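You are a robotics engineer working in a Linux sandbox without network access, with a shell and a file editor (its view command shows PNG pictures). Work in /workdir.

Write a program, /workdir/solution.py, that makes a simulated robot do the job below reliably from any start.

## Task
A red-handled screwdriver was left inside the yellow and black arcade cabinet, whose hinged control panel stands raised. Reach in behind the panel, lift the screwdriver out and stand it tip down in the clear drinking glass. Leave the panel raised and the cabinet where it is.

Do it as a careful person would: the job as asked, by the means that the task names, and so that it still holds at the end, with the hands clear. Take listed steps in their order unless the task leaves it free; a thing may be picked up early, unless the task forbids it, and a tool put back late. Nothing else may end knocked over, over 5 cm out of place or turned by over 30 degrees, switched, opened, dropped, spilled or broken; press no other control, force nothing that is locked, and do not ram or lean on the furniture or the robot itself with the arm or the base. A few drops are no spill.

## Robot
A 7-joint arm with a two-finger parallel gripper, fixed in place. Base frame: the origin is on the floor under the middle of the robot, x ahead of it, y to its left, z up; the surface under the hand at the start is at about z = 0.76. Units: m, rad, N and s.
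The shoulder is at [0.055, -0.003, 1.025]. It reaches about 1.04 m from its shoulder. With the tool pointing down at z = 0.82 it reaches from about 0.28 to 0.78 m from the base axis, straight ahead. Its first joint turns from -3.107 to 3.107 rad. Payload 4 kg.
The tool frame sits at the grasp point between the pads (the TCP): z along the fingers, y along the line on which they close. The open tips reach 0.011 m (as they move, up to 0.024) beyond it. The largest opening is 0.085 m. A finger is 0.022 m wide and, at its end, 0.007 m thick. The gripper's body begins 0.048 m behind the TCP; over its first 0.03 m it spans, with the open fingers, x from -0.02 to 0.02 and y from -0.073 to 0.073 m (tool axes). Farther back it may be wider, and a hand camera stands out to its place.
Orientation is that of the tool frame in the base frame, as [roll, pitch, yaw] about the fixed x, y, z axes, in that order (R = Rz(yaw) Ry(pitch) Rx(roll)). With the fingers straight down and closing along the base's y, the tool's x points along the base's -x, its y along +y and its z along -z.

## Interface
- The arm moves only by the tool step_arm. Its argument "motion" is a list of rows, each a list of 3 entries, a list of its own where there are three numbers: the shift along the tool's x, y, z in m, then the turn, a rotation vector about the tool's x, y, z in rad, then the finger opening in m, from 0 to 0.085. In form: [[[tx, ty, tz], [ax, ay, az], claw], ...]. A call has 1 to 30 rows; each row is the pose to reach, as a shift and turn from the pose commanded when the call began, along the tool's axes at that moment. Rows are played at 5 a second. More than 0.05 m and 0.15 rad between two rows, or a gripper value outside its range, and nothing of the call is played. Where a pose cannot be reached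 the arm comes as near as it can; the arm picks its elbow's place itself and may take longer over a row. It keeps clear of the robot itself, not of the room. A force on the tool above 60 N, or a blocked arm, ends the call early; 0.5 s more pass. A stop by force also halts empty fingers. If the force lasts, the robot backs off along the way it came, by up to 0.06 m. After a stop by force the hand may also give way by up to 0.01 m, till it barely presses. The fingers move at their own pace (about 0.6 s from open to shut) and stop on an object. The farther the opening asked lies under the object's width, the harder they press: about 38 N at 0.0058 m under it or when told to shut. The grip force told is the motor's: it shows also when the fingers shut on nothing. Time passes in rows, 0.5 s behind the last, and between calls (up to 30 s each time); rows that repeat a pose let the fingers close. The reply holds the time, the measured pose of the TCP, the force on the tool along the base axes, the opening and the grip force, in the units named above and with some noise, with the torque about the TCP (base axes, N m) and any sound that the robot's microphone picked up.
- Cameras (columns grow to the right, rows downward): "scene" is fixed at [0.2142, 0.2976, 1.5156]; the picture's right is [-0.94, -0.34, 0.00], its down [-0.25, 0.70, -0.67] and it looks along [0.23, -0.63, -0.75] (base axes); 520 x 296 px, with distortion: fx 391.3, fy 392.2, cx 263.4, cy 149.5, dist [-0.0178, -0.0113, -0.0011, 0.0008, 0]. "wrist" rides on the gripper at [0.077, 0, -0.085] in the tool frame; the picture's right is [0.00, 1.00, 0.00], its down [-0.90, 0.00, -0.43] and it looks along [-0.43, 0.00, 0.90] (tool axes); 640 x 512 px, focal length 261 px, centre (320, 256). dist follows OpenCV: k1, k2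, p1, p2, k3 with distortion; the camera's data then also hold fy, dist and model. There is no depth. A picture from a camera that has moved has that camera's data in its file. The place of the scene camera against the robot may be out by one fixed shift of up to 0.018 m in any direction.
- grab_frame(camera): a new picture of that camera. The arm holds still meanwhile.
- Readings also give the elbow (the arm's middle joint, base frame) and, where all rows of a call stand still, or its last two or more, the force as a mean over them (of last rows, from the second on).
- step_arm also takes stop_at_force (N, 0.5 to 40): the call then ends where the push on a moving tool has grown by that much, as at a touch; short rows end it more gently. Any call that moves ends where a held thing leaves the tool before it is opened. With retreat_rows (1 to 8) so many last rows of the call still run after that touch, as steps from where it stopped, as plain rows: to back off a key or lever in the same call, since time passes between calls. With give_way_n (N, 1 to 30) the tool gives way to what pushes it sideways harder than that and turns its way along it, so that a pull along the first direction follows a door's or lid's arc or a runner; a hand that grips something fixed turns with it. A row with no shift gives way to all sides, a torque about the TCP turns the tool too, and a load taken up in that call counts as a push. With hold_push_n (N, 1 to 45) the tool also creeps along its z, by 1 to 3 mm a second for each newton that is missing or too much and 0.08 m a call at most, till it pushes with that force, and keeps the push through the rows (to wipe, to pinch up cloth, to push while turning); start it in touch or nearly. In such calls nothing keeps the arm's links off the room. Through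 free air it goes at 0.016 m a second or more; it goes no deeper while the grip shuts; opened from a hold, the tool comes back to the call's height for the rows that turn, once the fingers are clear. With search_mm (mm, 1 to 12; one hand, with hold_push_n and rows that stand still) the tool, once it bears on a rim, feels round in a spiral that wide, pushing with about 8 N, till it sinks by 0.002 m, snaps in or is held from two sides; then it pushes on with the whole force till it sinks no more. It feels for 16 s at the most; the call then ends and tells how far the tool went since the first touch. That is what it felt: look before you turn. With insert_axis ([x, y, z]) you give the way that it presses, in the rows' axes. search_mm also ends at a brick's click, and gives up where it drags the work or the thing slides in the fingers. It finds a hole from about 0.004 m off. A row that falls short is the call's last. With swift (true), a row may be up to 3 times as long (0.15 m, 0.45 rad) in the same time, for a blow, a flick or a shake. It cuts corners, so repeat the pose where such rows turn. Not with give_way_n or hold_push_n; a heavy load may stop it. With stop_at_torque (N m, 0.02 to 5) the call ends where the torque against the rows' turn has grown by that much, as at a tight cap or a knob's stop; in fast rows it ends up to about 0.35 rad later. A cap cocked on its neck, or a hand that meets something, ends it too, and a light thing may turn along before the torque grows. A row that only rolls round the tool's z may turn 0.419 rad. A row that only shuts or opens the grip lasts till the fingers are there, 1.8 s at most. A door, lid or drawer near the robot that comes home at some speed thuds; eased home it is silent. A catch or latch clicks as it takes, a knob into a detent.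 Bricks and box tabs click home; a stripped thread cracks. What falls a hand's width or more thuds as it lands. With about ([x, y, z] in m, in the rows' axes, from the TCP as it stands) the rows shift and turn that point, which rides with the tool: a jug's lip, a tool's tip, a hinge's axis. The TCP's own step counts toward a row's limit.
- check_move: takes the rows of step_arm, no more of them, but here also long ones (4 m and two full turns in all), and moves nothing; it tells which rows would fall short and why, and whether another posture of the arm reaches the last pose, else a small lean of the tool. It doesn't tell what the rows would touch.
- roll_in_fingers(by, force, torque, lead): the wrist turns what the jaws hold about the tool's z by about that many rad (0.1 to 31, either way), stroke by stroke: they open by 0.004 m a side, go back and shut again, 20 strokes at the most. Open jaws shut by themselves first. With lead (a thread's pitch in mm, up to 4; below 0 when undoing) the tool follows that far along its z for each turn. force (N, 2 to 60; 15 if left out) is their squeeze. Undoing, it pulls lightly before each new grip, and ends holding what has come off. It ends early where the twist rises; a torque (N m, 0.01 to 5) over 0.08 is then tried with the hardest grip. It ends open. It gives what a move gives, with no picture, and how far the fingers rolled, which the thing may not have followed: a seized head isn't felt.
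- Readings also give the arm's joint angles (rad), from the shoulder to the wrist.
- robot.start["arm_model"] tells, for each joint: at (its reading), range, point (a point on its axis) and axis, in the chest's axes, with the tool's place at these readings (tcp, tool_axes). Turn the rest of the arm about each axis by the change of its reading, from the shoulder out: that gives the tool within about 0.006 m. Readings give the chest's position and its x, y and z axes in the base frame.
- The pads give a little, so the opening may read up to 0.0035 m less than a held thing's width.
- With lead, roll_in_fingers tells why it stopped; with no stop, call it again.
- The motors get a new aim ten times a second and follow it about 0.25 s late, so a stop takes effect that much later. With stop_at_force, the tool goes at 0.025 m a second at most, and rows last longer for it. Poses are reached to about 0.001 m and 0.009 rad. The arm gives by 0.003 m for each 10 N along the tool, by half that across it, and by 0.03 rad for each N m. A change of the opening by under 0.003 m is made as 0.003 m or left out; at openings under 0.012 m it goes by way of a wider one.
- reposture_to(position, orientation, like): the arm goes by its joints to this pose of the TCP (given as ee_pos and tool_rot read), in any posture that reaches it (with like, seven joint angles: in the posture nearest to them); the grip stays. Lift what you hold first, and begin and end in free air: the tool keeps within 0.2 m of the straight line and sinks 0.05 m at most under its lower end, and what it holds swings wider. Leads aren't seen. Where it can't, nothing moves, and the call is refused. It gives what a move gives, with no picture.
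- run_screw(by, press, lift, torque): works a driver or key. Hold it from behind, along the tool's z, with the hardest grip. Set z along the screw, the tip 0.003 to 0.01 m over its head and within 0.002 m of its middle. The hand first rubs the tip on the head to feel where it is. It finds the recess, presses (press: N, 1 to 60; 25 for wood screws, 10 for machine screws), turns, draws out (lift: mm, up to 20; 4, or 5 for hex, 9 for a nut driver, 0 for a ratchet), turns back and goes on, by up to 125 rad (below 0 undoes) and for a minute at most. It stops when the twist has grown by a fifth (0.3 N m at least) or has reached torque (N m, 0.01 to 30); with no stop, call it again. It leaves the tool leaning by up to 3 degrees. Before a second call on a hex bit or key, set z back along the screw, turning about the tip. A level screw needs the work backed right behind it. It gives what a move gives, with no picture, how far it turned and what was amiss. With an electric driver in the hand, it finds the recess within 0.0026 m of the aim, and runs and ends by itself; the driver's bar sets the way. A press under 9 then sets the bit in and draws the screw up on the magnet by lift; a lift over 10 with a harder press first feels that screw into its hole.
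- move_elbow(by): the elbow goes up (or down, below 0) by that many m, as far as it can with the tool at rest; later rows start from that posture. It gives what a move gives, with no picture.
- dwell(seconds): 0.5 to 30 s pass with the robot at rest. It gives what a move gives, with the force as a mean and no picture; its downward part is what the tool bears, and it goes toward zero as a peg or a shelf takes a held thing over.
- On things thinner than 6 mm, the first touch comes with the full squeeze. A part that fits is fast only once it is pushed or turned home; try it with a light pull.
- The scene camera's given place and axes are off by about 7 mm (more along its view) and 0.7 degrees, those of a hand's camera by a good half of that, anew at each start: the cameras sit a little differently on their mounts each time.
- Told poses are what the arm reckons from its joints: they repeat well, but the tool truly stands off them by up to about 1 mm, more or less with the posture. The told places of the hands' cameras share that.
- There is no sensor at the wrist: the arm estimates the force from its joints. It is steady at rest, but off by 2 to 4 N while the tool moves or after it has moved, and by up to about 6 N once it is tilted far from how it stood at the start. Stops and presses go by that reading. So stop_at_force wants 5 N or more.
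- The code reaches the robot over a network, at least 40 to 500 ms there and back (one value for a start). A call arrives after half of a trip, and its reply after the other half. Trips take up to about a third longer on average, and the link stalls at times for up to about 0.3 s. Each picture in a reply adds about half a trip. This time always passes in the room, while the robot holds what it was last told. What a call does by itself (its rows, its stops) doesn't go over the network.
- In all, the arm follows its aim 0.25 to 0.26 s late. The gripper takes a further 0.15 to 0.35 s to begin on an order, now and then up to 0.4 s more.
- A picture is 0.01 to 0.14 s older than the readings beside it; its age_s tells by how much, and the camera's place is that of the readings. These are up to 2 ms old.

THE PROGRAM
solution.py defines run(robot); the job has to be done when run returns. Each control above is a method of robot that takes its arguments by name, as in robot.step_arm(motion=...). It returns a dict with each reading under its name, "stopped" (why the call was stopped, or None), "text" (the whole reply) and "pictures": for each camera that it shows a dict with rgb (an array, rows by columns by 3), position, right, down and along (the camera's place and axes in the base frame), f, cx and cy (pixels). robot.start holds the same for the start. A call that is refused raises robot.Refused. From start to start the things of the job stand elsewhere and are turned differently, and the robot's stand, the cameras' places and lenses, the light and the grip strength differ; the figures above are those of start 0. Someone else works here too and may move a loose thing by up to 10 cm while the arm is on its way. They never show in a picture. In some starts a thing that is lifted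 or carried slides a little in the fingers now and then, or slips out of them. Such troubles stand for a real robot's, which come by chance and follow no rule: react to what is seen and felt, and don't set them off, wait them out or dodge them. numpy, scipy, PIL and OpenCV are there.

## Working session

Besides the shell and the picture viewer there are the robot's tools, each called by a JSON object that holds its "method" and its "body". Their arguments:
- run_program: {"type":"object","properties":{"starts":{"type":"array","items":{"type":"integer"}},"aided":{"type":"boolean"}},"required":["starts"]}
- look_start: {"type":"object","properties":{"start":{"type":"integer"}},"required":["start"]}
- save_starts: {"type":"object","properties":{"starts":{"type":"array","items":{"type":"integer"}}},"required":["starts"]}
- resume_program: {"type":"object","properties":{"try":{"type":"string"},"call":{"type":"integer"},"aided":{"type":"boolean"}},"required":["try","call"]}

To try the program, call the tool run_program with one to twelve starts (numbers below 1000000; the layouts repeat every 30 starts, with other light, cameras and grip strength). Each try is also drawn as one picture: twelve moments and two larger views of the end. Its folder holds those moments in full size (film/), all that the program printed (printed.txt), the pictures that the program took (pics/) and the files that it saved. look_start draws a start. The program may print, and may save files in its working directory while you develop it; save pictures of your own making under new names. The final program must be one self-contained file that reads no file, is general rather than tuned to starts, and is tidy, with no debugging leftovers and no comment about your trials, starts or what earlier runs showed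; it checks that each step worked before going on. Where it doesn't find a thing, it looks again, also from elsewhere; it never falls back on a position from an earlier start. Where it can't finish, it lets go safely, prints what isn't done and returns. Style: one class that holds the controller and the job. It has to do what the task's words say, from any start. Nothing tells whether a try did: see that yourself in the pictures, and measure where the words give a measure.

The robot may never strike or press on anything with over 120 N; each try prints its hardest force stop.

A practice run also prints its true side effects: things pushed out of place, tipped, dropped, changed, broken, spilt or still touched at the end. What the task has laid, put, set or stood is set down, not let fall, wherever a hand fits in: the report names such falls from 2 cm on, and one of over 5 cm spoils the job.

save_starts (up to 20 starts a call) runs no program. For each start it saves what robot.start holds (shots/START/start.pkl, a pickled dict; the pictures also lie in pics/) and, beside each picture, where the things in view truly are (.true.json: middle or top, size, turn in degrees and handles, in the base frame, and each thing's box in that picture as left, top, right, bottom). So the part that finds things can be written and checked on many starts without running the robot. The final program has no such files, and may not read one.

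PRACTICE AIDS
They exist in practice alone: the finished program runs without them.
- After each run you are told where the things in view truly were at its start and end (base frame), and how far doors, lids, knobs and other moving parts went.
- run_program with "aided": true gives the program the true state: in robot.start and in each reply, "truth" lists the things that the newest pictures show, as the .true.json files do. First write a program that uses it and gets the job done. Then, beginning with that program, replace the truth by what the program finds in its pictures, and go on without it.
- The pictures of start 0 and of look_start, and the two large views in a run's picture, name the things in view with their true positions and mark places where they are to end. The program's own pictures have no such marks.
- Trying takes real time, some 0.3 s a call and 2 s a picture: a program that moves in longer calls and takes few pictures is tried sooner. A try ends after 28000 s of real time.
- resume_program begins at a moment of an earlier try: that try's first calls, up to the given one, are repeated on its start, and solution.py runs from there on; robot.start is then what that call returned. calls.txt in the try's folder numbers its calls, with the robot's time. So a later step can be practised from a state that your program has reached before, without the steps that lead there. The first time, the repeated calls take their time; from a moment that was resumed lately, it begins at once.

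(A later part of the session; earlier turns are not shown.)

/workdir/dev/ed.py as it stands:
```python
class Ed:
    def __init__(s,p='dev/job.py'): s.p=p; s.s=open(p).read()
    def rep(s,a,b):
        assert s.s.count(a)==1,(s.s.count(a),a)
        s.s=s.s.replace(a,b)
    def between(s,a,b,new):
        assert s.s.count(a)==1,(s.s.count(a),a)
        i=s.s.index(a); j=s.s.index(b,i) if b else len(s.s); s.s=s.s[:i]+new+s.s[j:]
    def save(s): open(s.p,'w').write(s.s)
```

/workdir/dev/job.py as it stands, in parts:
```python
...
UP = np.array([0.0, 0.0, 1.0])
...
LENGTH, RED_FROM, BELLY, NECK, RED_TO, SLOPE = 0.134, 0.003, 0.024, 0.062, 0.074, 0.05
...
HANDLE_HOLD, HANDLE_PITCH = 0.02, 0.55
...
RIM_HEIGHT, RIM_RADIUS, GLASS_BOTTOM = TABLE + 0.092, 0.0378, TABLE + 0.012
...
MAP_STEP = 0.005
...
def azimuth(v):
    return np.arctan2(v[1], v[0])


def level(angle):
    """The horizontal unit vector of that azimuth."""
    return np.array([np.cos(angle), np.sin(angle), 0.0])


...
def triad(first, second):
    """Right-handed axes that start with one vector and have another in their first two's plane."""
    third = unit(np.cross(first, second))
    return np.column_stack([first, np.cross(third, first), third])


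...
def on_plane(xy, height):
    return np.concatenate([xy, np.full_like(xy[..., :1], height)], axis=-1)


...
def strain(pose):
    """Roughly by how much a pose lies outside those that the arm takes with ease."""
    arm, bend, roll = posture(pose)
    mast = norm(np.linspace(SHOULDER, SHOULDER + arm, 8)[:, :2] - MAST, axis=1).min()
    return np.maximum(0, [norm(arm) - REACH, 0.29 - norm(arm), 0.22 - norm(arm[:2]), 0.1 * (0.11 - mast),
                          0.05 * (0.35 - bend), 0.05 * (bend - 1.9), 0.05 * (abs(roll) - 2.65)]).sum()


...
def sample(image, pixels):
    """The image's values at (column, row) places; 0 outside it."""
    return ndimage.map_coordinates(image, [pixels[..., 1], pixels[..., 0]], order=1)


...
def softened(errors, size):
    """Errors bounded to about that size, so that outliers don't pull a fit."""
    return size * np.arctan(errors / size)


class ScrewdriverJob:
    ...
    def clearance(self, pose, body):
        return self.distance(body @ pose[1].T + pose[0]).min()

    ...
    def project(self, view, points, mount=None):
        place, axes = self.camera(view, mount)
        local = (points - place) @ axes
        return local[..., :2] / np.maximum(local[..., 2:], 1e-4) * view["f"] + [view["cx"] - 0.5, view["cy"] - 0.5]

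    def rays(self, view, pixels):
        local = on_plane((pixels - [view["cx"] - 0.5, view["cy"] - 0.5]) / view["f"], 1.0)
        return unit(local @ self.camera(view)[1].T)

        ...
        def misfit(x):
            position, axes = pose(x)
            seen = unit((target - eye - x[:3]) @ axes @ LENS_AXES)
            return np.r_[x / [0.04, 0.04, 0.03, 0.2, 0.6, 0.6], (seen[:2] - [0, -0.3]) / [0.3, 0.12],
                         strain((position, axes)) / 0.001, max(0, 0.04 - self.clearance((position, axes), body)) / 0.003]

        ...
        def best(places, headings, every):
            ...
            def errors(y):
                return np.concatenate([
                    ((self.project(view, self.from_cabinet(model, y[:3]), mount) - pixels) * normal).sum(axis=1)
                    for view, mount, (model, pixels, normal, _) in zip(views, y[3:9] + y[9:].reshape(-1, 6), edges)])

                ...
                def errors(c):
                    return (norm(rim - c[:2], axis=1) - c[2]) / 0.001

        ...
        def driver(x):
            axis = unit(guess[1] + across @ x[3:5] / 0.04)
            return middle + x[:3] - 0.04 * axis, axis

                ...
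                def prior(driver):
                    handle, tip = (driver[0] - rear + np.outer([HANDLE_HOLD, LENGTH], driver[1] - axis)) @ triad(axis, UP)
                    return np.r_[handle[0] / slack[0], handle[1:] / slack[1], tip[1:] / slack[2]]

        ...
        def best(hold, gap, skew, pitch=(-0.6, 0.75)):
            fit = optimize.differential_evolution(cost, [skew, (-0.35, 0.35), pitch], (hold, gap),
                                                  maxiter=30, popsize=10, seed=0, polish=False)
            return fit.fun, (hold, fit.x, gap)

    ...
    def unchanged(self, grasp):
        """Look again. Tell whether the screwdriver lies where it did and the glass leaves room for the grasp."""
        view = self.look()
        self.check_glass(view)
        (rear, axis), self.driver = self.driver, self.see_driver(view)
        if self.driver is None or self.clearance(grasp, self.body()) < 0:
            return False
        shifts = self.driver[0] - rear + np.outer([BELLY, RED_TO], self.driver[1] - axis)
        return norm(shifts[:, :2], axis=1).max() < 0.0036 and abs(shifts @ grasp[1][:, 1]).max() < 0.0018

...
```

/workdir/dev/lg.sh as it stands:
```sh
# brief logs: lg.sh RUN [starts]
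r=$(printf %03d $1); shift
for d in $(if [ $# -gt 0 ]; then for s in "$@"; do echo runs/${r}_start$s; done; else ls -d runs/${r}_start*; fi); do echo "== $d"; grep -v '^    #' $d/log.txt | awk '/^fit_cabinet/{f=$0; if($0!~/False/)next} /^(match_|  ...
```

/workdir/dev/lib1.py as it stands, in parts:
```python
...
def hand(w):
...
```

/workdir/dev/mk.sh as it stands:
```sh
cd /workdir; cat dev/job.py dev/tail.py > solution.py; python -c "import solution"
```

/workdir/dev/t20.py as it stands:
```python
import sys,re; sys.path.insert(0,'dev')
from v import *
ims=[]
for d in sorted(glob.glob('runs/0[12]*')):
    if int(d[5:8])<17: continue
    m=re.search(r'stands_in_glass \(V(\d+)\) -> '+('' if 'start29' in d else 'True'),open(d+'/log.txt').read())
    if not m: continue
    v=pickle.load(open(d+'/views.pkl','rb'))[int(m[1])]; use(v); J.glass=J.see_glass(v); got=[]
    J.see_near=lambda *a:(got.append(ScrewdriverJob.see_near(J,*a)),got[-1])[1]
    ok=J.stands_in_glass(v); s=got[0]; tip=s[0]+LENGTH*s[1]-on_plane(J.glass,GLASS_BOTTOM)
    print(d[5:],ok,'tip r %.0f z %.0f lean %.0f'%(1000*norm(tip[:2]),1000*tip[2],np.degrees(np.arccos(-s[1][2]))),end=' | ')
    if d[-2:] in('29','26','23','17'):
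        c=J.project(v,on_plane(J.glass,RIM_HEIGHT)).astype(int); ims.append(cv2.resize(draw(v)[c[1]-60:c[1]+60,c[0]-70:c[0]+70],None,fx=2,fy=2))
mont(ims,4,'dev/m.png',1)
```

```bash
cd /workdir; sed -i 's/self.clearance(grasp, self.body()) < 0:/self.clearance(grasp, self.body()) < -0.002:/' dev/job.py; awk 'length>120{print FILENAME":"NR": "$0}' dev/job.py | cut -d: -f2-; python -m pyflakes dev/job.py 2>&1 | head
```

```text
453:                          strain((position, axes)) / 0.001, max(0, 0.04 - self.clearance((position, axes), body)) / 0.003]
468:             maps = [cv2.GaussianBlur(np.float32(m), (0, 0), 2.5) for m in (gold - 0.25, 0.6 * black * (1 - gold) - gold - 0.2)]
478:                          / weight[:, c].sum(axis=1).clip(15 / every) for m, c in zip(maps, (yellow[::every], ~yellow[::every]))]
495:             options = [best(place + step * near, heading + 7 * step * np.arange(-2, 3), 1)[0] for _, place, heading in options]
524:             scores = np.tanh((sample(right, pixels) * normal[:, 0] + sample(down, pixels) * normal[:, 1]) / 8).sum(axis=1)
588:         for eye, aside in (((0, 0.06, 1.15), 0), ((0.03, 0.02, 1.12), 1.3), ((0.05, 0.03, 1.1), 0), ((0.04, 0.08, 1.09), -1.3)):
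615:         votes = cv2.filter2D(sample(lines, self.project(view, on_plane(plane, RIM_HEIGHT))), -1, ring / ring.sum() - beside / beside.sum())
688:                 for contour in cv2.findContours(mask, cv2.RETR_EXTERNAL, cv2.CHAIN_APPROX_NONE)[0] if len(contour) > 100]
691:         """Fit the handle to an outline, with prior(driver) as further misfits. Gives the share unexplained and the driver."""
708:             x = optimize.least_squares(lambda y: np.r_[softened(errors(y), soft), prior(driver(y)), y[5] / (0.3 * pixel)],
755:                     handle, tip = (driver[0] - rear + np.outer([HANDLE_HOLD, LENGTH], driver[1] - axis)) @ triad(axis, UP)
973:             margin = np.minimum(sample(room.T, (stations + 1) / MAP_STEP), norm(stations - self.glass, axis=2) - 0.07).min(axis=1)
1027:                 axes = triad(-np.cos(lean) * UP - np.sin(lean) * level(bearing), level(bearing)) @ triad(self.held[1], UP).T
1030:                     crowding = sum(max(0, 0.04 - self.clearance(*a)) for a in ((over, hand), (inside, hand[hand[:, 2] < -0.06])))
python3.13: No module named pyflakes
```

```bash
cd /workdir; python - <<'EOF'
import sys; sys.path.insert(0,'dev')
from ed import Ed
e=Ed()
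e.rep('''            return np.r_[x / [0.04, 0.04, 0.03, 0.2, 0.6, 0.6], (seen[:2] - [0, -0.3]) / [0.3, 0.12],
                         strain((position, axes)) / 0.001, max(0, 0.04 - self.clearance((position, axes), body)) / 0.003]
''','''            crowding = max(0, 0.04 - self.clearance((position, axes), body))
            return np.r_[x / [0.04, 0.04, 0.03, 0.2, 0.6, 0.6], (seen[:2] - [0, -0.3]) / [0.3, 0.12],
                         strain((position, axes)) / 0.001, crowding / 0.003]
''')
e.rep('''            maps = [cv2.GaussianBlur(np.float32(m), (0, 0), 2.5) for m in (gold - 0.25, 0.6 * black * (1 - gold) - gold - 0.2)]
''','''            maps = [cv2.GaussianBlur(np.float32(m), (0, 0), 2.5)
                    for m in (gold - 0.25, 0.6 * black * (1 - gold) - gold - 0.2)]
''')
e.rep('''                         / weight[:, c].sum(axis=1).clip(15 / every) for m, c in zip(maps, (yellow[::every], ~yellow[::every]))]
''','''                         / weight[:, c].sum(axis=1).clip(15 / every)
                         for m, c in zip(maps, (yellow[::every], ~yellow[::every]))]
''')
e.rep('''            options = [best(place + step * near, heading + 7 * step * np.arange(-2, 3), 1)[0] for _, place, heading in options]
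''','''            options = [best(place + step * near, heading + 7 * step * np.arange(-2, 3), 1)[0]
                       for _, place, heading in options]
''')
e.rep('''            scores = np.tanh((sample(right, pixels) * normal[:, 0] + sample(down, pixels) * normal[:, 1]) / 8).sum(axis=1)
''','''            rise = sample(right, pixels) * normal[:, 0] + sample(down, pixels) * normal[:, 1]
            scores = np.tanh(rise / 8).sum(axis=1)
''')
e.rep('''        for eye, aside in (((0, 0.06, 1.15), 0), ((0.03, 0.02, 1.12), 1.3), ((0.05, 0.03, 1.1), 0), ((0.04, 0.08, 1.09), -1.3)):
''','''        for eye, aside in (((0, 0.06, 1.15), 0), ((0.03, 0.02, 1.12), 1.3),
                           ((0.05, 0.03, 1.1), 0), ((0.04, 0.08, 1.09), -1.3)):
''')
e.rep('''        votes = cv2.filter2D(sample(lines, self.project(view, on_plane(plane, RIM_HEIGHT))), -1, ring / ring.sum() - beside / beside.sum())
''','''        from_above = sample(lines, self.project(view, on_plane(plane, RIM_HEIGHT)))
        votes = cv2.filter2D(from_above, -1, ring / ring.sum() - beside / beside.sum())
''')
e.rep('''        return [self.rays(view, (contour[::len(contour) // 80, 0] - 0.5) / 2)
                for contour in cv2.findContours(mask, cv2.RETR_EXTERNAL, cv2.CHAIN_APPROX_NONE)[0] if len(contour) > 100]
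''','''        contours = cv2.findContours(mask, cv2.RETR_EXTERNAL, cv2.CHAIN_APPROX_NONE)[0]
        return [self.rays(view, (c[::len(c) // 80, 0] - 0.5) / 2) for c in contours if len(c) > 100]
''')
e.rep('''        """Fit the handle to an outline, with prior(driver) as further misfits. Gives the share unexplained and the driver."""
''','''        """Fit the handle to an outline, prior(driver) giving further misfits: the share unexplained, and the driver."""
''')
e.rep('''        x = np.zeros(6)
        for soft in (4.0, 0.8):
            x = optimize.least_squares(lambda y: np.r_[softened(errors(y), soft), prior(driver(y)), y[5] / (0.3 * pixel)],
                                       x, x_scale=0.001, max_nfev=20, xtol=1e-3).x
''','''        def misfit(x, soft):
            return np.r_[softened(errors(x), soft), prior(driver(x)), x[5] / (0.3 * pixel)]

        x = np.zeros(6)  # shift, swing of the axis and shrinking of the outline
        for soft in (4.0, 0.8):
            x = optimize.least_squares(misfit, x, args=(soft,), x_scale=0.001, max_nfev=20, xtol=1e-3).x
''')
e.rep('''                    handle, tip = (driver[0] - rear + np.outer([HANDLE_HOLD, LENGTH], driver[1] - axis)) @ triad(axis, UP)
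''','''                    shifts = driver[0] - rear + np.outer([HANDLE_HOLD, LENGTH], driver[1] - axis)
                    handle, tip = shifts @ triad(axis, UP)
''')
e.rep('''            margin = np.minimum(sample(room.T, (stations + 1) / MAP_STEP), norm(stations - self.glass, axis=2) - 0.07).min(axis=1)
''','''            beside_glass = norm(stations - self.glass, axis=2) - 0.07
            margin = np.minimum(sample(room.T, (stations + 1) / MAP_STEP), beside_glass).min(axis=1)
''')
e.rep('''                axes = triad(-np.cos(lean) * UP - np.sin(lean) * level(bearing), level(bearing)) @ triad(self.held[1], UP).T
''','''                axes = triad(leaning(lean, bearing), level(bearing)) @ triad(self.held[1], UP).T
''')
e.rep('''            axis = -np.cos(0.55) * UP - np.sin(0.55) * level(bearing)
''','''            axis = leaning(0.55, bearing)
''')
e.rep('''def attitude(angles):''','''def leaning(lean, bearing):
    """The downward axis of a thing whose top leans so far toward that azimuth."""
    return -np.cos(lean) * UP - np.sin(lean) * level(bearing)


def attitude(angles):''')
e.rep('''                    crowding = sum(max(0, 0.04 - self.clearance(*a)) for a in ((over, hand), (inside, hand[hand[:, 2] < -0.06])))
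''','''                    gaps = self.clearance(over, hand), self.clearance(inside, hand[hand[:, 2] < -0.06])
                    crowding = sum(max(0, 0.04 - gap) for gap in gaps)
''')
e.save()
EOF
awk 'length>120{print NR": "$0}' dev/job.py; sh dev/mk.sh; python dev/mock.py 0 2>&1 | tail -3; python dev/t20.py | tr '|' '\n' | grep -c True
```

```text
The screwdriver stands tip down in the glass.
The cabinet stands in its place with the panel raised.
0 calls 48 max strain 0.023 max q7 2.45 15s
21
```

{"method": "run_program", "body": {"starts": [31,32,37,42,55,57,58,44]}}

```text
start 31: the program ran to its end; ended at 281 s after 84 calls; force stops 0; side effects: none; picture: runs/021_start31/film.png
truly, at the start (base frame, m): red nut driver middle [0.661, -0.186, 0.793], turned -90.0 degrees; beaker top [0.419, -0.066, 0.772], turned 11.0 degrees; joystick middle [0.526, -0.205, 0.888], turned to -0.9 degrees (shut 0.0, open -12.0); coin button middle [0.629, -0.03, 0.875], slid to -0.0 (shut 0.0, open 0.003); rinsing glass middle [0.419, -0.066, 0.806], turned 11.0 degrees; arcade control panel middle [0.601, -0.251, 0.893], turned to 75.0 degrees (shut 0.0, open 75.0); y button middle [0.609, -0.298, 0.914], slid to -0.0 (shut 0.0, open 0.003); start button middle [0.596, -0.226, 0.811], slid to -0.0 (shut 0.0, open 0.003); b button middle [0.616, -0.296, 0.876], slid to -0.0 (shut 0.0, open 0.003); arcade cabinet middle [0.709, -0.197, 0.959], turned -60.0 degrees; x button middle [0.628, -0.331, 0.918], slid to -0.0 (shut 0.0, open 0.003); circuit board middle [0.609, 0.098, 0.769], turned -38.0 degrees; select button middle [0.625, -0.275, 0.811], slid to -0.0 (shut 0.0, open 0.003); a button middle [0.634, -0.329, 0.881], slid to -0.0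 (shut 0.0, open 0.003); blue nippers middle [0.582, 0.158, 0.767], turned -129.0 degrees; nippers handle middle [0.553, 0.167, 0.767], turned to -0.0 degrees (shut 0.0, open 14.0)
truly, at the end (base frame, m): red nut driver middle [0.423, -0.072, 0.83], turned 29.0 degrees; joystick middle [0.526, -0.205, 0.888], turned to -0.9 degrees (shut 0.0, open -12.0); arcade control panel middle [0.601, -0.251, 0.893], turned to 75.0 degrees (shut 0.0, open 75.0); y button middle [0.609, -0.298, 0.914], slid to -0.0 (shut 0.0, open 0.003); x button middle [0.628, -0.331, 0.918], slid to -0.0 (shut 0.0, open 0.003); a button middle [0.634, -0.329, 0.881], slid to -0.0 (shut 0.0, open 0.003); l button middle [0.648, -0.363, 0.91], slid to -0.0 (shut 0.0, open 0.003); arcade cabinet middle [0.709, -0.197, 0.959], turned -60.0 degrees; rinsing glass middle [0.419, -0.066, 0.806], turned 11.0 degrees; microfibre cloth middle [0.353, -0.373, 0.763], its own corners [[0.188, -0.203, 0.763], [0.185, -0.527, 0.764], [0.508, -0.535, 0.765], [0.51, -0.212, 0.767]], 100% lying open; barrel plug middle [0.669, 0.067, 0.767], turned -139.0 degrees; circuit board middle [0.609, 0.098, 0.769], turned -38.0 degrees; usb extension cable middle [0.683, -0.477, 0.769], turned 149.0 degrees
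truly, parts that move: joystick turns from 0 (shut) to -12 (open) degrees: -0.9 at the start, -0.9 to -0.9 on the way, -0.9 at the end; coin button slides from 0 (shut) to 3 (open) mm: -0 at the start, -0 to -0 on the way, -0 at the end; arcade control panel turns from 0 (shut) to 75 (open) degrees: 75 at the start, 75 to 75 on the way, 75 at the end; y button slides from 0 (shut) to 3 (open) mm: -0 at the start, -0 to -0 on the way, -0 at the end; start button slides from 0 (shut) to 3 (open) mm: -0 at the start, -0 to -0 on the way, -0 at the end; b button slides from 0 (shut) to 3 (open) mm: -0 at the start, -0 to -0 on the way, -0 at the end; x button slides from 0 (shut) to 3 (open) mm: -0 at the start, -0 to -0 on the way, -0 at the end; select button slides from 0 (shut) to 3 (open) mm: -0 at the start, -0 to -0 on the way, -0 at the end
The screwdriver stands tip down in the glass.
The cabinet stands in its place with the panel raised.

start 32: the program ran to its end; ended at 252 s after 83 calls; force stops 0; side effects: none; picture: runs/021_start32/film.png
truly, at the start (base frame, m): red nut driver middle [0.661, -0.286, 0.793], turned -90.0 degrees; beaker top [0.255, -0.166, 0.772], turned 10.0 degrees; coin button middle [0.629, -0.13, 0.875], slid to -0.0 (shut 0.0, open 0.003); joystick middle [0.526, -0.305, 0.888], turned to -0.9 degrees (shut 0.0, open -12.0); screen link lead middle [0.736, -0.086, 0.988]; arcade control panel middle [0.601, -0.351, 0.893], turned to 75.0 degrees (shut 0.0, open 75.0); rinsing glass middle [0.255, -0.166, 0.806], turned 10.0 degrees; circuit board middle [0.609, -0.002, 0.769], turned -38.0 degrees; blue nippers middle [0.582, 0.058, 0.767], turned -129.0 degrees; nippers handle middle [0.553,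 0.067, 0.767], turned to -0.0 degrees (shut 0.0, open 14.0); y button middle [0.609, -0.398, 0.914], slid to -0.0 (shut 0.0, open 0.003); arcade cabinet middle [0.709, -0.297, 0.959], turned -60.0 degrees; video plug middle [0.641, 0.025, 0.768], turned -38.0 degrees; thin white cable middle [0.768, -0.071, 0.865]; barrel plug middle [0.669, -0.033, 0.767], turned -139.0 degrees; board power plug middle [0.652, 0.009, 0.767], turned -38.0 degrees
truly, at the end (base frame, m): red nut driver middle [0.252, -0.172, 0.829], turned -157.0 degrees; beaker top [0.255, -0.166, 0.772], turned 10.0 degrees; joystick middle [0.526, -0.305, 0.888], turned to -0.9 degrees (shut 0.0, open -12.0); arcade control panel middle [0.601, -0.351, 0.893], turned to 75.0 degrees (shut 0.0, open 75.0); y button middle [0.609, -0.398, 0.914], slid to -0.0 (shut 0.0, open 0.003); x button middle [0.628, -0.431, 0.918], slid to -0.0 (shut 0.0, open 0.003); a button middle [0.634, -0.429, 0.881], slid to -0.0 (shut 0.0, open 0.003); arcade cabinet middle [0.709, -0.297, 0.959], turned -60.0 degrees; l button middle [0.648, -0.463, 0.91], slid to -0.0 (shut 0.0, open 0.003); coin button middle [0.629, -0.13, 0.875], slid to -0.0 (shut 0.0, open 0.003); screen link lead middle [0.736, -0.086, 0.988]; microfibre cloth middle [0.352, -0.473, 0.763], its own corners [[0.187, -0.303, 0.763], [0.185, -0.627, 0.764], [0.508, -0.635, 0.765], [0.51, -0.312, 0.767]], 100% lying open; thin white cable middle [0.768, -0.071, 0.865]; rinsing glass middle [0.255, -0.166, 0.806], turned 10.0 degrees; speaker cord middle [0.844, -0.517, 1.056]; barrel plug middle [0.669, -0.033, 0.767], turned -139.0 degrees
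truly, parts that move: coin button slides from 0 (shut) to 3 (open) mm: -0 at the start, -0 to -0 on the way, -0 at the end; joystick turns from 0 (shut) to -12 (open) degrees: -0.9 at the start, -0.9 to -0.9 on the way, -0.9 at the end; arcade control panel turns from 0 (shut) to 75 (open) degrees: 75 at the start, 75 to 75 on the way, 75 at the end; nippers handle turns from 0 (shut) to 14 (open) degrees: -0 at the start, -0 to -0 on the way, -0 at the end; y button slides from 0 (shut) to 3 (open) mm: -0 at the start, -0 to -0 on the way, -0 at the end; b button slides from 0 (shut) to 3 (open) mm: -0 at the start, -0 to -0 on the way, -0 at the end; x button slides from 0 (shut) to 3 (open) mm: -0 at the start, -0 to -0 on the way, -0 at the end; a button slides from 0 (shut) to 3 (open) mm: -0 at the start, -0 to -0 on the way, -0 at the end
The screwdriver stands tip down in the glass.
The cabinet stands in its place with the panel raised.

start 37: the program ran to its end; ended at 221 s after 64 calls; force stops 0; side effects: none; picture: runs/021_start37/film.png
truly, at the start (base frame, m): red nut driver middle [0.661, -0.236, 0.793], turned -90.0 degrees; beaker top [0.397, -0.148, 0.772], turned -15.0 degrees; coin button middle [0.629, -0.08, 0.875], slid to -0.0 (shut 0.0, open 0.003); screen link lead middle [0.736, -0.036, 0.988]; circuit board middle [0.609, 0.048, 0.769], turned -38.0 degrees; joystick middle [0.526, -0.255, 0.888], turned to -0.9 degrees (shut 0.0, open -12.0); thin white cable middle [0.768, -0.021, 0.865]; blue nippers middle [0.582, 0.108, 0.767], turned -129.0 degrees; barrel plug middle [0.669, 0.017, 0.767], turned -139.0 degrees; board power plug middle [0.652, 0.06, 0.767], turned -38.0 degrees; video plug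 middle [0.641, 0.075, 0.768], turned -38.0 degrees; nippers handle middle [0.553, 0.117, 0.767], turned to -0.0 degrees (shut 0.0, open 14.0); rinsing glass middle [0.397, -0.148, 0.806], turned -15.0 degrees; arcade cabinet middle [0.709, -0.247, 0.959], turned -60.0 degrees; board power lead middle [0.68, 0.104, 0.777]; arcade control panel middle [0.601, -0.301, 0.893], turned to 75.0 degrees (shut 0.0, open 75.0)
truly, at the end (base frame, m): red nut driver middle [0.398, -0.155, 0.83], turned 56.0 degrees; joystick middle [0.526, -0.255, 0.888], turned to -0.9 degrees (shut 0.0, open -12.0); arcade control panel middle [0.601, -0.301, 0.893], turned to 75.0 degrees (shut 0.0, open 75.0); y button middle [0.61, -0.348, 0.914], slid to -0.0 (shut 0.0, open 0.003); x button middle [0.628, -0.381, 0.918], slid to -0.0 (shut 0.0, open 0.003); a button middle [0.634, -0.379, 0.881], slid to -0.0 (shut 0.0, open 0.003); l button middle [0.648, -0.413, 0.91], slid to -0.0 (shut 0.0, open 0.003); arcade cabinet middle [0.709, -0.247, 0.959], turned -60.0 degrees; rinsing glass middle [0.397, -0.148, 0.806], turned -15.0 degrees; microfibre cloth middle [0.353, -0.423, 0.763], its own corners [[0.188, -0.253, 0.763], [0.185, -0.577, 0.764], [0.508, -0.585, 0.765], [0.51, -0.262, 0.767]], 100% lying open; exit button middle [0.819, -0.397, 0.875], slid to -0.0 (shut 0.0, open 0.003); speaker cord middle [0.844, -0.467, 1.056]; barrel plug middle [0.669, 0.017, 0.767], turned -139.0 degrees; circuit board middle [0.609, 0.048, 0.769], turned -38.0 degrees; usb extension cable middle [0.683, -0.527, 0.769], turned 149.0 degrees
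truly, parts that move: coin button slides from 0 (shut) to 3 (open) mm: -0 at the start, -0 to -0 on the way, -0 at the end; joystick turns from 0 (shut) to -12 (open) degrees: -0.9 at the start, -0.9 to -0.9 on the way, -0.9 at the end; nippers handle turns from 0 (shut) to 14 (open) degrees: -0 at the start, -0 to -0 on the way, -0 at the end; arcade control panel turns from 0 (shut) to 75 (open) degrees: 75 at the start, 75 to 75 on the way, 75 at the end; y button slides from 0 (shut) to 3 (open) mm: -0 at the start, -0 to -0 on the way, -0 at the end; x button slides from 0 (shut) to 3 (open) mm: -0 at the start, -0 to -0 on the way, -0 at the end; b button slides from 0 (shut) to 3 (open) mm: -0 at the start, -0 to -0 on the way, -0 at the end; a button slides from 0 (shut) to 3 (open) mm: -0 at the start, -0 to -0 on the way, -0 at the end
The screwdriver stands tip down in the glass.
The cabinet stands in its place with the panel raised.

start 42: the program ran to its end; ended at 227 s after 71 calls; force stops 0; side effects: none; picture: runs/021_start42/film.png
truly, at the start (base frame, m): red nut driver middle [0.661, -0.536, 0.793], turned -90.0 degrees; rinsing glass middle [0.318, -0.431, 0.806], turned -12.0 degrees; joystick middle [0.526, -0.555, 0.888], turned to -0.9 degrees (shut 0.0, open -12.0); microfibre cloth middle [0.352, -0.723, 0.763], its own corners [[0.187, -0.553, 0.763], [0.185, -0.877, 0.764], [0.508, -0.885, 0.765], [0.51, -0.562, 0.767]], 100% lying open
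truly, at the end (base frame, m): red nut driver middle [0.317, -0.438, 0.829], turned 11.0 degrees; joystick middle [0.526, -0.555, 0.888], turned to -0.9 degrees (shut 0.0, open -12.0); arcade control panel middle [0.601, -0.601, 0.893], turned to 75.0 degrees (shut 0.0, open 75.0); y button middle [0.609, -0.648, 0.914], slid to -0.0 (shut 0.0, open 0.003); x button middle [0.628, -0.681, 0.918], slid to -0.0 (shut 0.0, open 0.003); b button middle [0.616, -0.646, 0.876], slid to -0.0 (shut 0.0, open 0.003); arcade cabinet middle [0.709, -0.547, 0.959], turned -60.0 degrees; a button middle [0.634, -0.679, 0.881], slid to -0.0 (shut 0.0, open 0.003); l button middle [0.648, -0.713, 0.91], slid to -0.0 (shut 0.0, open 0.003); rinsing glass middle [0.318, -0.431, 0.806], turned -12.0 degrees; microfibre cloth middle [0.352, -0.723, 0.763], its own corners [[0.187, -0.553, 0.763], [0.185, -0.877, 0.764], [0.508, -0.885, 0.765], [0.51, -0.562, 0.767]], 100% lying open; barrel plug middle [0.669, -0.283, 0.767], turned -139.0 degrees; circuit board middle [0.609, -0.252, 0.769], turned -38.0 degrees; board power plug middle [0.652, -0.241, 0.767], turned -38.0 degrees; video plug middle [0.641, -0.225, 0.768], turned -38.0 degrees; blue nippers middle [0.582, -0.192, 0.767], turned -129.0 degrees
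truly, parts that move: joystick turns from 0 (shut) to -12 (open) degrees: -0.9 at the start, -0.9 to -0.9 on the way, -0.9 at the end; nippers handle turns from 0 (shut) to 14 (open) degrees: -0 at the start, -0 to -0 on the way, -0 at the end; coin button slides from 0 (shut) to 3 (open) mm: -0 at the start, -0 to -0 on the way, -0 at the end; arcade control panel turns from 0 (shut) to 75 (open) degrees: 75 at the start, 75 to 75 on the way, 75 at the end; y button slides from 0 (shut) to 3 (open) mm: -0 at the start, -0 to -0 on the way, -0 at the end; x button slides from 0 (shut) to 3 (open) mm: -0 at the start, -0 to -0 on the way, -0 at the end; b button slides from 0 (shut) to 3 (open) mm: -0 at the start, -0 to -0 on the way, -0 at the end; l button slides from 0 (shut) to 3 (open) mm: -0 at the start, -0 to -0 on the way, -0 at the end
The screwdriver stands tip down in the glass.
The cabinet stands in its place with the panel raised.

start 55: the program ran to its end; ended at 198 s after 67 calls; force stops 0; side effects: none; picture: runs/021_start55/film.png
truly, at the start (base frame, m): red nut driver middle [0.186, 0.711, 0.793], turned 0.0 degrees; beaker top [0.018, 0.365, 0.772], turned 49.0 degrees; rinsing glass middle [0.018, 0.365, 0.806], turned 49.0 degrees; nippers handle middle [-0.167, 0.603, 0.767], turned to -0.0 degrees (shut 0.0, open 14.0); blue nippers middle [-0.158, 0.632, 0.767], turned -39.0 degrees; circuit board middle [-0.098, 0.659, 0.769], turned 52.0 degrees; coin button middle [0.03, 0.679, 0.875], slid to -0.0 (shut 0.0, open 0.003); video plug middle [-0.125, 0.691, 0.768], turned 52.0 degrees
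truly, at the end (base frame, m): red nut driver middle [0.019, 0.358, 0.83], turned 22.0 degrees; beaker top [0.018, 0.365, 0.772], turned 49.0 degrees; joystick middle [0.205, 0.576, 0.888], turned to -0.9 degrees (shut 0.0, open -12.0); arcade control panel middle [0.251, 0.651, 0.893], turned to 75.0 degrees (shut 0.0, open 75.0); y button middle [0.298, 0.66, 0.914], slid to -0.0 (shut 0.0, open 0.003); x button middle [0.331, 0.678, 0.918], slid to -0.0 (shut 0.0, open 0.003); a button middle [0.329, 0.684, 0.881], slid to -0.0 (shut 0.0, open 0.003); l button middle [0.363, 0.698, 0.91], slid to -0.0 (shut 0.0, open 0.003); arcade cabinet middle [0.197, 0.759, 0.959], turned 30.0 degrees; coin button middle [0.03, 0.679, 0.875], slid to -0.0 (shut 0.0, open 0.003); arcade service door middle [0.147, 0.849, 0.962], turned to 0.0 degrees (shut 0.0, open 100.0); screen link lead middle [-0.014, 0.786, 0.988]; microfibre cloth middle [0.373, 0.403, 0.763], its own corners [[0.203, 0.238, 0.763], [0.527, 0.235, 0.764], [0.535, 0.558, 0.765], [0.212, 0.56, 0.767]], 100% lying open; rinsing glass middle [0.018, 0.365, 0.806], turned 49.0 degrees; speaker cord middle [0.417, 0.894, 1.056]; thin white cable middle [-0.029, 0.818, 0.865]
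truly, parts that move: nippers handle turns from 0 (shut) to 14 (open) degrees: -0 at the start, -0 to -0 on the way, -0 at the end; coin button slides from 0 (shut) to 3 (open) mm: -0 at the start, -0 to -0 on the way, -0 at the end; joystick turns from 0 (shut) to -12 (open) degrees: -0.9 at the start, -0.9 to -0.9 on the way, -0.9 at the end; arcade control panel turns from 0 (shut) to 75 (open) degrees: 75 at the start, 75 to 75 on the way, 75 at the end; y button slides from 0 (shut) to 3 (open) mm: -0 at the start, -0 to -0 on the way, -0 at the end; x button slides from 0 (shut) to 3 (open) mm: -0 at the start, -0 to -0 on the way, -0 at the end; b button slides from 0 (shut) to 3 (open) mm: -0 at the start, -0 to -0 on the way, -0 at the end; start button slides from 0 (shut) to 3 (open) mm: -0 at the start, -0 to -0 on the way, -0 at the end
The screwdriver stands tip down in the glass.
The cabinet stands in its place with the panel raised.

start 57: the program ran to its end; ended at 313 s after 109 calls; force stops 0; side effects: none; picture: runs/021_start57/film.png
truly, at the start (base frame, m): red nut driver middle [0.775, 0.442, 0.793], turned -45.0 degrees; rinsing glass middle [0.549, 0.307, 0.806], turned -110.0 degrees; nippers handle middle [0.449, 0.616, 0.767], turned to -0.0 degrees (shut 0.0, open 14.0); coin button middle [0.642, 0.529, 0.875], slid to -0.0 (shut 0.0, open 0.003); joystick middle [0.694, 0.333, 0.888], turned to -0.9 degrees (shut 0.0, open -12.0); blue nippers middle [0.477, 0.63, 0.767], turned -84.0 degrees; circuit board middle [0.537, 0.606, 0.769], turned 7.0 degrees; video plug middle [0.542, 0.648, 0.768], turned 7.0 degrees; board power plug middle [0.56, 0.645, 0.767], turned 7.0 degrees
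truly, at the end (base frame, m): red nut driver middle [0.554, 0.303, 0.829], turned -56.0 degrees; beaker top [0.549, 0.307, 0.772], turned -110.0 degrees; joystick middle [0.694, 0.333, 0.888], turned to -0.9 degrees (shut 0.0, open -12.0); arcade control panel middle [0.779, 0.354, 0.893], turned to 75.0 degrees (shut 0.0, open 75.0); y button middle [0.818, 0.327, 0.914], slid to -0.0 (shut 0.0, open 0.003); x button middle [0.855, 0.316, 0.918], slid to -0.0 (shut 0.0, open 0.003); a button middle [0.858, 0.322, 0.881], slid to -0.0 (shut 0.0, open 0.003); l button middle [0.891, 0.308, 0.91], slid to -0.0 (shut 0.0, open 0.003); arcade cabinet middle [0.817, 0.468, 0.959], turned -15.0 degrees; rinsing glass middle [0.549, 0.307, 0.806], turned -110.0 degrees; microfibre cloth middle [0.69, 0.092, 0.763], its own corners [[0.453, 0.095, 0.763], [0.681, -0.135, 0.764], [0.915, 0.087, 0.765], [0.688, 0.317, 0.767]], 100% lying open; usb extension cable middle [0.997, 0.252, 0.769], turned -166.0 degrees; barrel plug middle [0.602, 0.627, 0.767], turned -94.0 degrees; circuit board middle [0.537, 0.606, 0.769], turned 7.0 degrees
truly, parts that move: nippers handle turns from 0 (shut) to 14 (open) degrees: -0 at the start, -0 to -0 on the way, -0 at the end; coin button slides from 0 (shut) to 3 (open) mm: -0 at the start, -0 to -0 on the way, -0 at the end; joystick turns from 0 (shut) to -12 (open) degrees: -0.9 at the start, -0.9 to -0.9 on the way, -0.9 at the end; arcade control panel turns from 0 (shut) to 75 (open) degrees: 75 at the start, 75 to 75 on the way, 75 at the end; y button slides from 0 (shut) to 3 (open) mm: -0 at the start, -0 to -0 on the way, -0 at the end; x button slides from 0 (shut) to 3 (open) mm: -0 at the start, -0 to -0 on the way,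 -0 at the end; b button slides from 0 (shut) to 3 (open) mm: -0 at the start, -0 to -0 on the way, -0 at the end; a button slides from 0 (shut) to 3 (open) mm: -0 at the start, -0 to -0 on the way, -0 at the end
The screwdriver stands tip down in the glass.
The cabinet stands in its place with the panel raised.

start 58: the program ran to its end; ended at 353 s after 96 calls; force stops 0; side effects: none; picture: runs/021_start58/film.png
truly, at the start (base frame, m): red nut driver middle [0.661, -0.536, 0.793], turned -90.0 degrees; rinsing glass middle [0.29, -0.411, 0.806], turned 7.0 degrees
truly, at the end (base frame, m): red nut driver middle [0.292, -0.404, 0.83], turned -149.0 degrees; joystick middle [0.526, -0.555, 0.888], turned to -0.9 degrees (shut 0.0, open -12.0); arcade control panel middle [0.601, -0.601, 0.893], turned to 75.0 degrees (shut 0.0, open 75.0); y button middle [0.609, -0.648, 0.914], slid to -0.0 (shut 0.0, open 0.003); x button middle [0.628, -0.681, 0.918], slid to -0.0 (shut 0.0, open 0.003); b button middle [0.616, -0.646, 0.876], slid to -0.0 (shut 0.0, open 0.003); arcade cabinet middle [0.709, -0.547, 0.959], turned -60.0 degrees; a button middle [0.634, -0.679, 0.881], slid to -0.0 (shut 0.0, open 0.003); rinsing glass middle [0.29, -0.411, 0.806], turned 7.0 degrees; microfibre cloth middle [0.352, -0.723, 0.763], its own corners [[0.187, -0.553, 0.763], [0.185, -0.877, 0.764], [0.508, -0.885, 0.765], [0.51, -0.562, 0.767]], 100% lying open; barrel plug middle [0.669, -0.283, 0.767], turned -139.0 degrees; circuit board middle [0.609, -0.252, 0.769], turned -38.0 degrees; board power plug middle [0.652, -0.241, 0.767], turned -38.0 degrees; video plug middle [0.641, -0.225, 0.768], turned -38.0 degrees; blue nippers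 middle [0.582, -0.192, 0.767], turned -129.0 degrees; usb extension cable middle [0.683, -0.827, 0.769], turned 149.0 degrees
truly, parts that move: joystick turns from 0 (shut) to -12 (open) degrees: -0.9 at the start, -0.9 to -0.9 on the way, -0.9 at the end; nippers handle turns from 0 (shut) to 14 (open) degrees: -0 at the start, -0 to -0 on the way, -0 at the end; coin button slides from 0 (shut) to 3 (open) mm: -0 at the start, -0 to -0 on the way, -0 at the end; arcade control panel turns from 0 (shut) to 75 (open) degrees: 75 at the start, 75 to 75 on the way, 75 at the end; y button slides from 0 (shut) to 3 (open) mm: -0 at the start, -0 to -0 on the way, -0 at the end; b button slides from 0 (shut) to 3 (open) mm: -0 at the start, -0 to -0 on the way, -0 at the end; x button slides from 0 (shut) to 3 (open) mm: -0 at the start, -0 to -0 on the way, -0 at the end; inline power switch slides from 0 (shut) to 6 (open) mm: 0 at the start, 0 to 0 on the way, 0 at the end
The screwdriver stands tip down in the glass.
The cabinet stands in its place with the panel raised.

start 44: the program ran to its end; ended at 244 s after 77 calls; force stops 0; side effects: none; picture: runs/021_start44/film.png
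truly, at the start (base frame, m): red nut driver middle [0.661, -0.236, 0.793], turned -90.0 degrees; beaker top [0.233, -0.192, 0.772], turned -95.0 degrees; joystick middle [0.526, -0.255, 0.888], turned to -0.9 degrees (shut 0.0, open -12.0); y button middle [0.609, -0.348, 0.914], slid to -0.0 (shut 0.0, open 0.003); arcade control panel middle [0.601, -0.301, 0.893], turned to 75.0 degrees (shut 0.0, open 75.0); x button middle [0.628, -0.381, 0.918], slid to -0.0 (shut 0.0, open 0.003); rinsing glass middle [0.233, -0.192, 0.806], turned -95.0 degrees; b button middle [0.616, -0.346, 0.876], slid to -0.0 (shut 0.0, open 0.003); microfibre cloth middle [0.352, -0.423, 0.763], its own corners [[0.188, -0.253, 0.763], [0.185, -0.577, 0.764], [0.508, -0.585, 0.765], [0.51, -0.262, 0.767]], 100% lying open; a button middle [0.634, -0.379, 0.881], slid to -0.0 (shut 0.0, open 0.003); l button middle [0.648, -0.413, 0.91], slid to -0.0 (shut 0.0, open 0.003); start button middle [0.596, -0.276, 0.811], slid to -0.0 (shut 0.0, open 0.003); r button middle [0.654, -0.412, 0.872], slid to -0.0 (shut 0.0, open 0.003); select button middle [0.625, -0.325, 0.811], slid to -0.0 (shut 0.0, open 0.003); coin button middle [0.629, -0.08, 0.875], slid to -0.0 (shut 0.0, open 0.003); arcade cabinet middle [0.709, -0.247, 0.959], turned -60.0 degrees
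truly, at the end (base frame, m): red nut driver middle [0.232, -0.184, 0.83], turned 6.0 degrees; joystick middle [0.526, -0.255, 0.888], turned to -0.9 degrees (shut 0.0, open -12.0); arcade control panel middle [0.601, -0.301, 0.893], turned to 75.0 degrees (shut 0.0, open 75.0); y button middle [0.609, -0.348, 0.914], slid to -0.0 (shut 0.0, open 0.003); x button middle [0.628, -0.381, 0.918], slid to -0.0 (shut 0.0, open 0.003); a button middle [0.634, -0.379, 0.881], slid to -0.0 (shut 0.0, open 0.003); l button middle [0.648, -0.413, 0.91], slid to -0.0 (shut 0.0, open 0.003); arcade cabinet middle [0.709, -0.247, 0.959], turned -60.0 degrees; coin button middle [0.629, -0.08, 0.875], slid to -0.0 (shut 0.0, open 0.003); screen link lead middle [0.736, -0.036, 0.988]; microfibre cloth middle [0.353, -0.423, 0.763], its own corners [[0.188, -0.253, 0.763], [0.185, -0.577, 0.764], [0.508, -0.585, 0.765], [0.51, -0.262, 0.767]], 100% lying open; rinsing glass middle [0.233, -0.192, 0.806], turned -95.0 degrees; thin white cable middle [0.768, -0.021, 0.865]; speaker cord middle [0.844, -0.467, 1.056]; barrel plug middle [0.669, 0.017, 0.767], turned -139.0 degrees; circuit board middle [0.609, 0.048, 0.769], turned -38.0 degrees
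truly, parts that move: joystick turns from 0 (shut) to -12 (open) degrees: -0.9 at the start, -0.9 to -0.9 on the way, -0.9 at the end; y button slides from 0 (shut) to 3 (open) mm: -0 at the start, -0 to -0 on the way, -0 at the end; arcade control panel turns from 0 (shut) to 75 (open) degrees: 75 at the start, 75 to 75 on the way, 75 at the end; x button slides from 0 (shut) to 3 (open) mm: -0 at the start, -0 to -0 on the way, -0 at the end; b button slides from 0 (shut) to 3 (open) mm: -0 at the start, -0 to -0 on the way, -0 at the end; a button slides from 0 (shut) to 3 (open) mm: -0 at the start, -0 to -0 on the way, -0 at the end; l button slides from 0 (shut) to 3 (open) mm: -0 at the start, -0 to -0 on the way, -0 at the end; start button slides from 0 (shut) to 3 (open) mm: -0 at the start, -0 to -0 on the way, -0 at the end
The screwdriver stands tip down in the glass.
The cabinet stands in its place with the panel raised.
```

```bash
cd /workdir && W=110 sh dev/lg.sh 21 31 32 57 58 44 | grep "STOP\|False" | head -40; wc -l dev/job.py dev/tail.py
```

```text
check_hold (V11) -> False held ([-0.0683 0.0000 0.0062],[0.9851 -0.0000 0.1718]) 0.0s
!! STOP stopped in row 13: the held thing left the tool; the commanded pose is now the measured one | t: 192.9
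check_hold (V11) -> False held ([-0.0676 0.0000 0.0062],[0.9856 -0.0000 0.1693]) 0.1s
!! STOP stopped in row 14: the held thing left the tool; the commanded pose is now the measured one | t: 173.4
check_hold (V11) -> False held ([-0.0799 0.0000 -0.0204],[0.8904 -0.0000 0.4551]) 0.0s
!! STOP stopped in row 1: the held thing left the tool; the commanded pose is now the measured one | t: 134.0 
!! STOP stopped in row 7: the held thing left the tool; the commanded pose is now the measured one | t: 165.2 
!! STOP stopped in row 17: the held thing left the tool; the commanded pose is now the measured one | t: 204.9
!! STOP stopped in row 11: the held thing left the tool; the commanded pose is now the measured one | t: 237.7
!! STOP stopped in row 11: the held thing left the tool; the commanded pose is now the measured one | t: 123.7
!! STOP stopped in row 8: the held thing left the tool; the commanded pose is now the measured one | t: 185.6 
check_hold (V15) -> False held ([-0.0579 0.0000 -0.0036],[0.9262 -0.0000 0.3770]) 0.0s
check_hold (V11) -> False held ([-0.0680 0.0000 0.0063],[0.9845 -0.0000 0.1755]) 0.0s
!! STOP stopped in row 1: the held thing left the tool; the commanded pose is now the measured one | t: 124.5 
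!! STOP stopped in row 6: the held thing left the tool; the commanded pose is now the measured one | t: 161.1 
 1122 dev/job.py
   49 dev/tail.py
 1171 total
```

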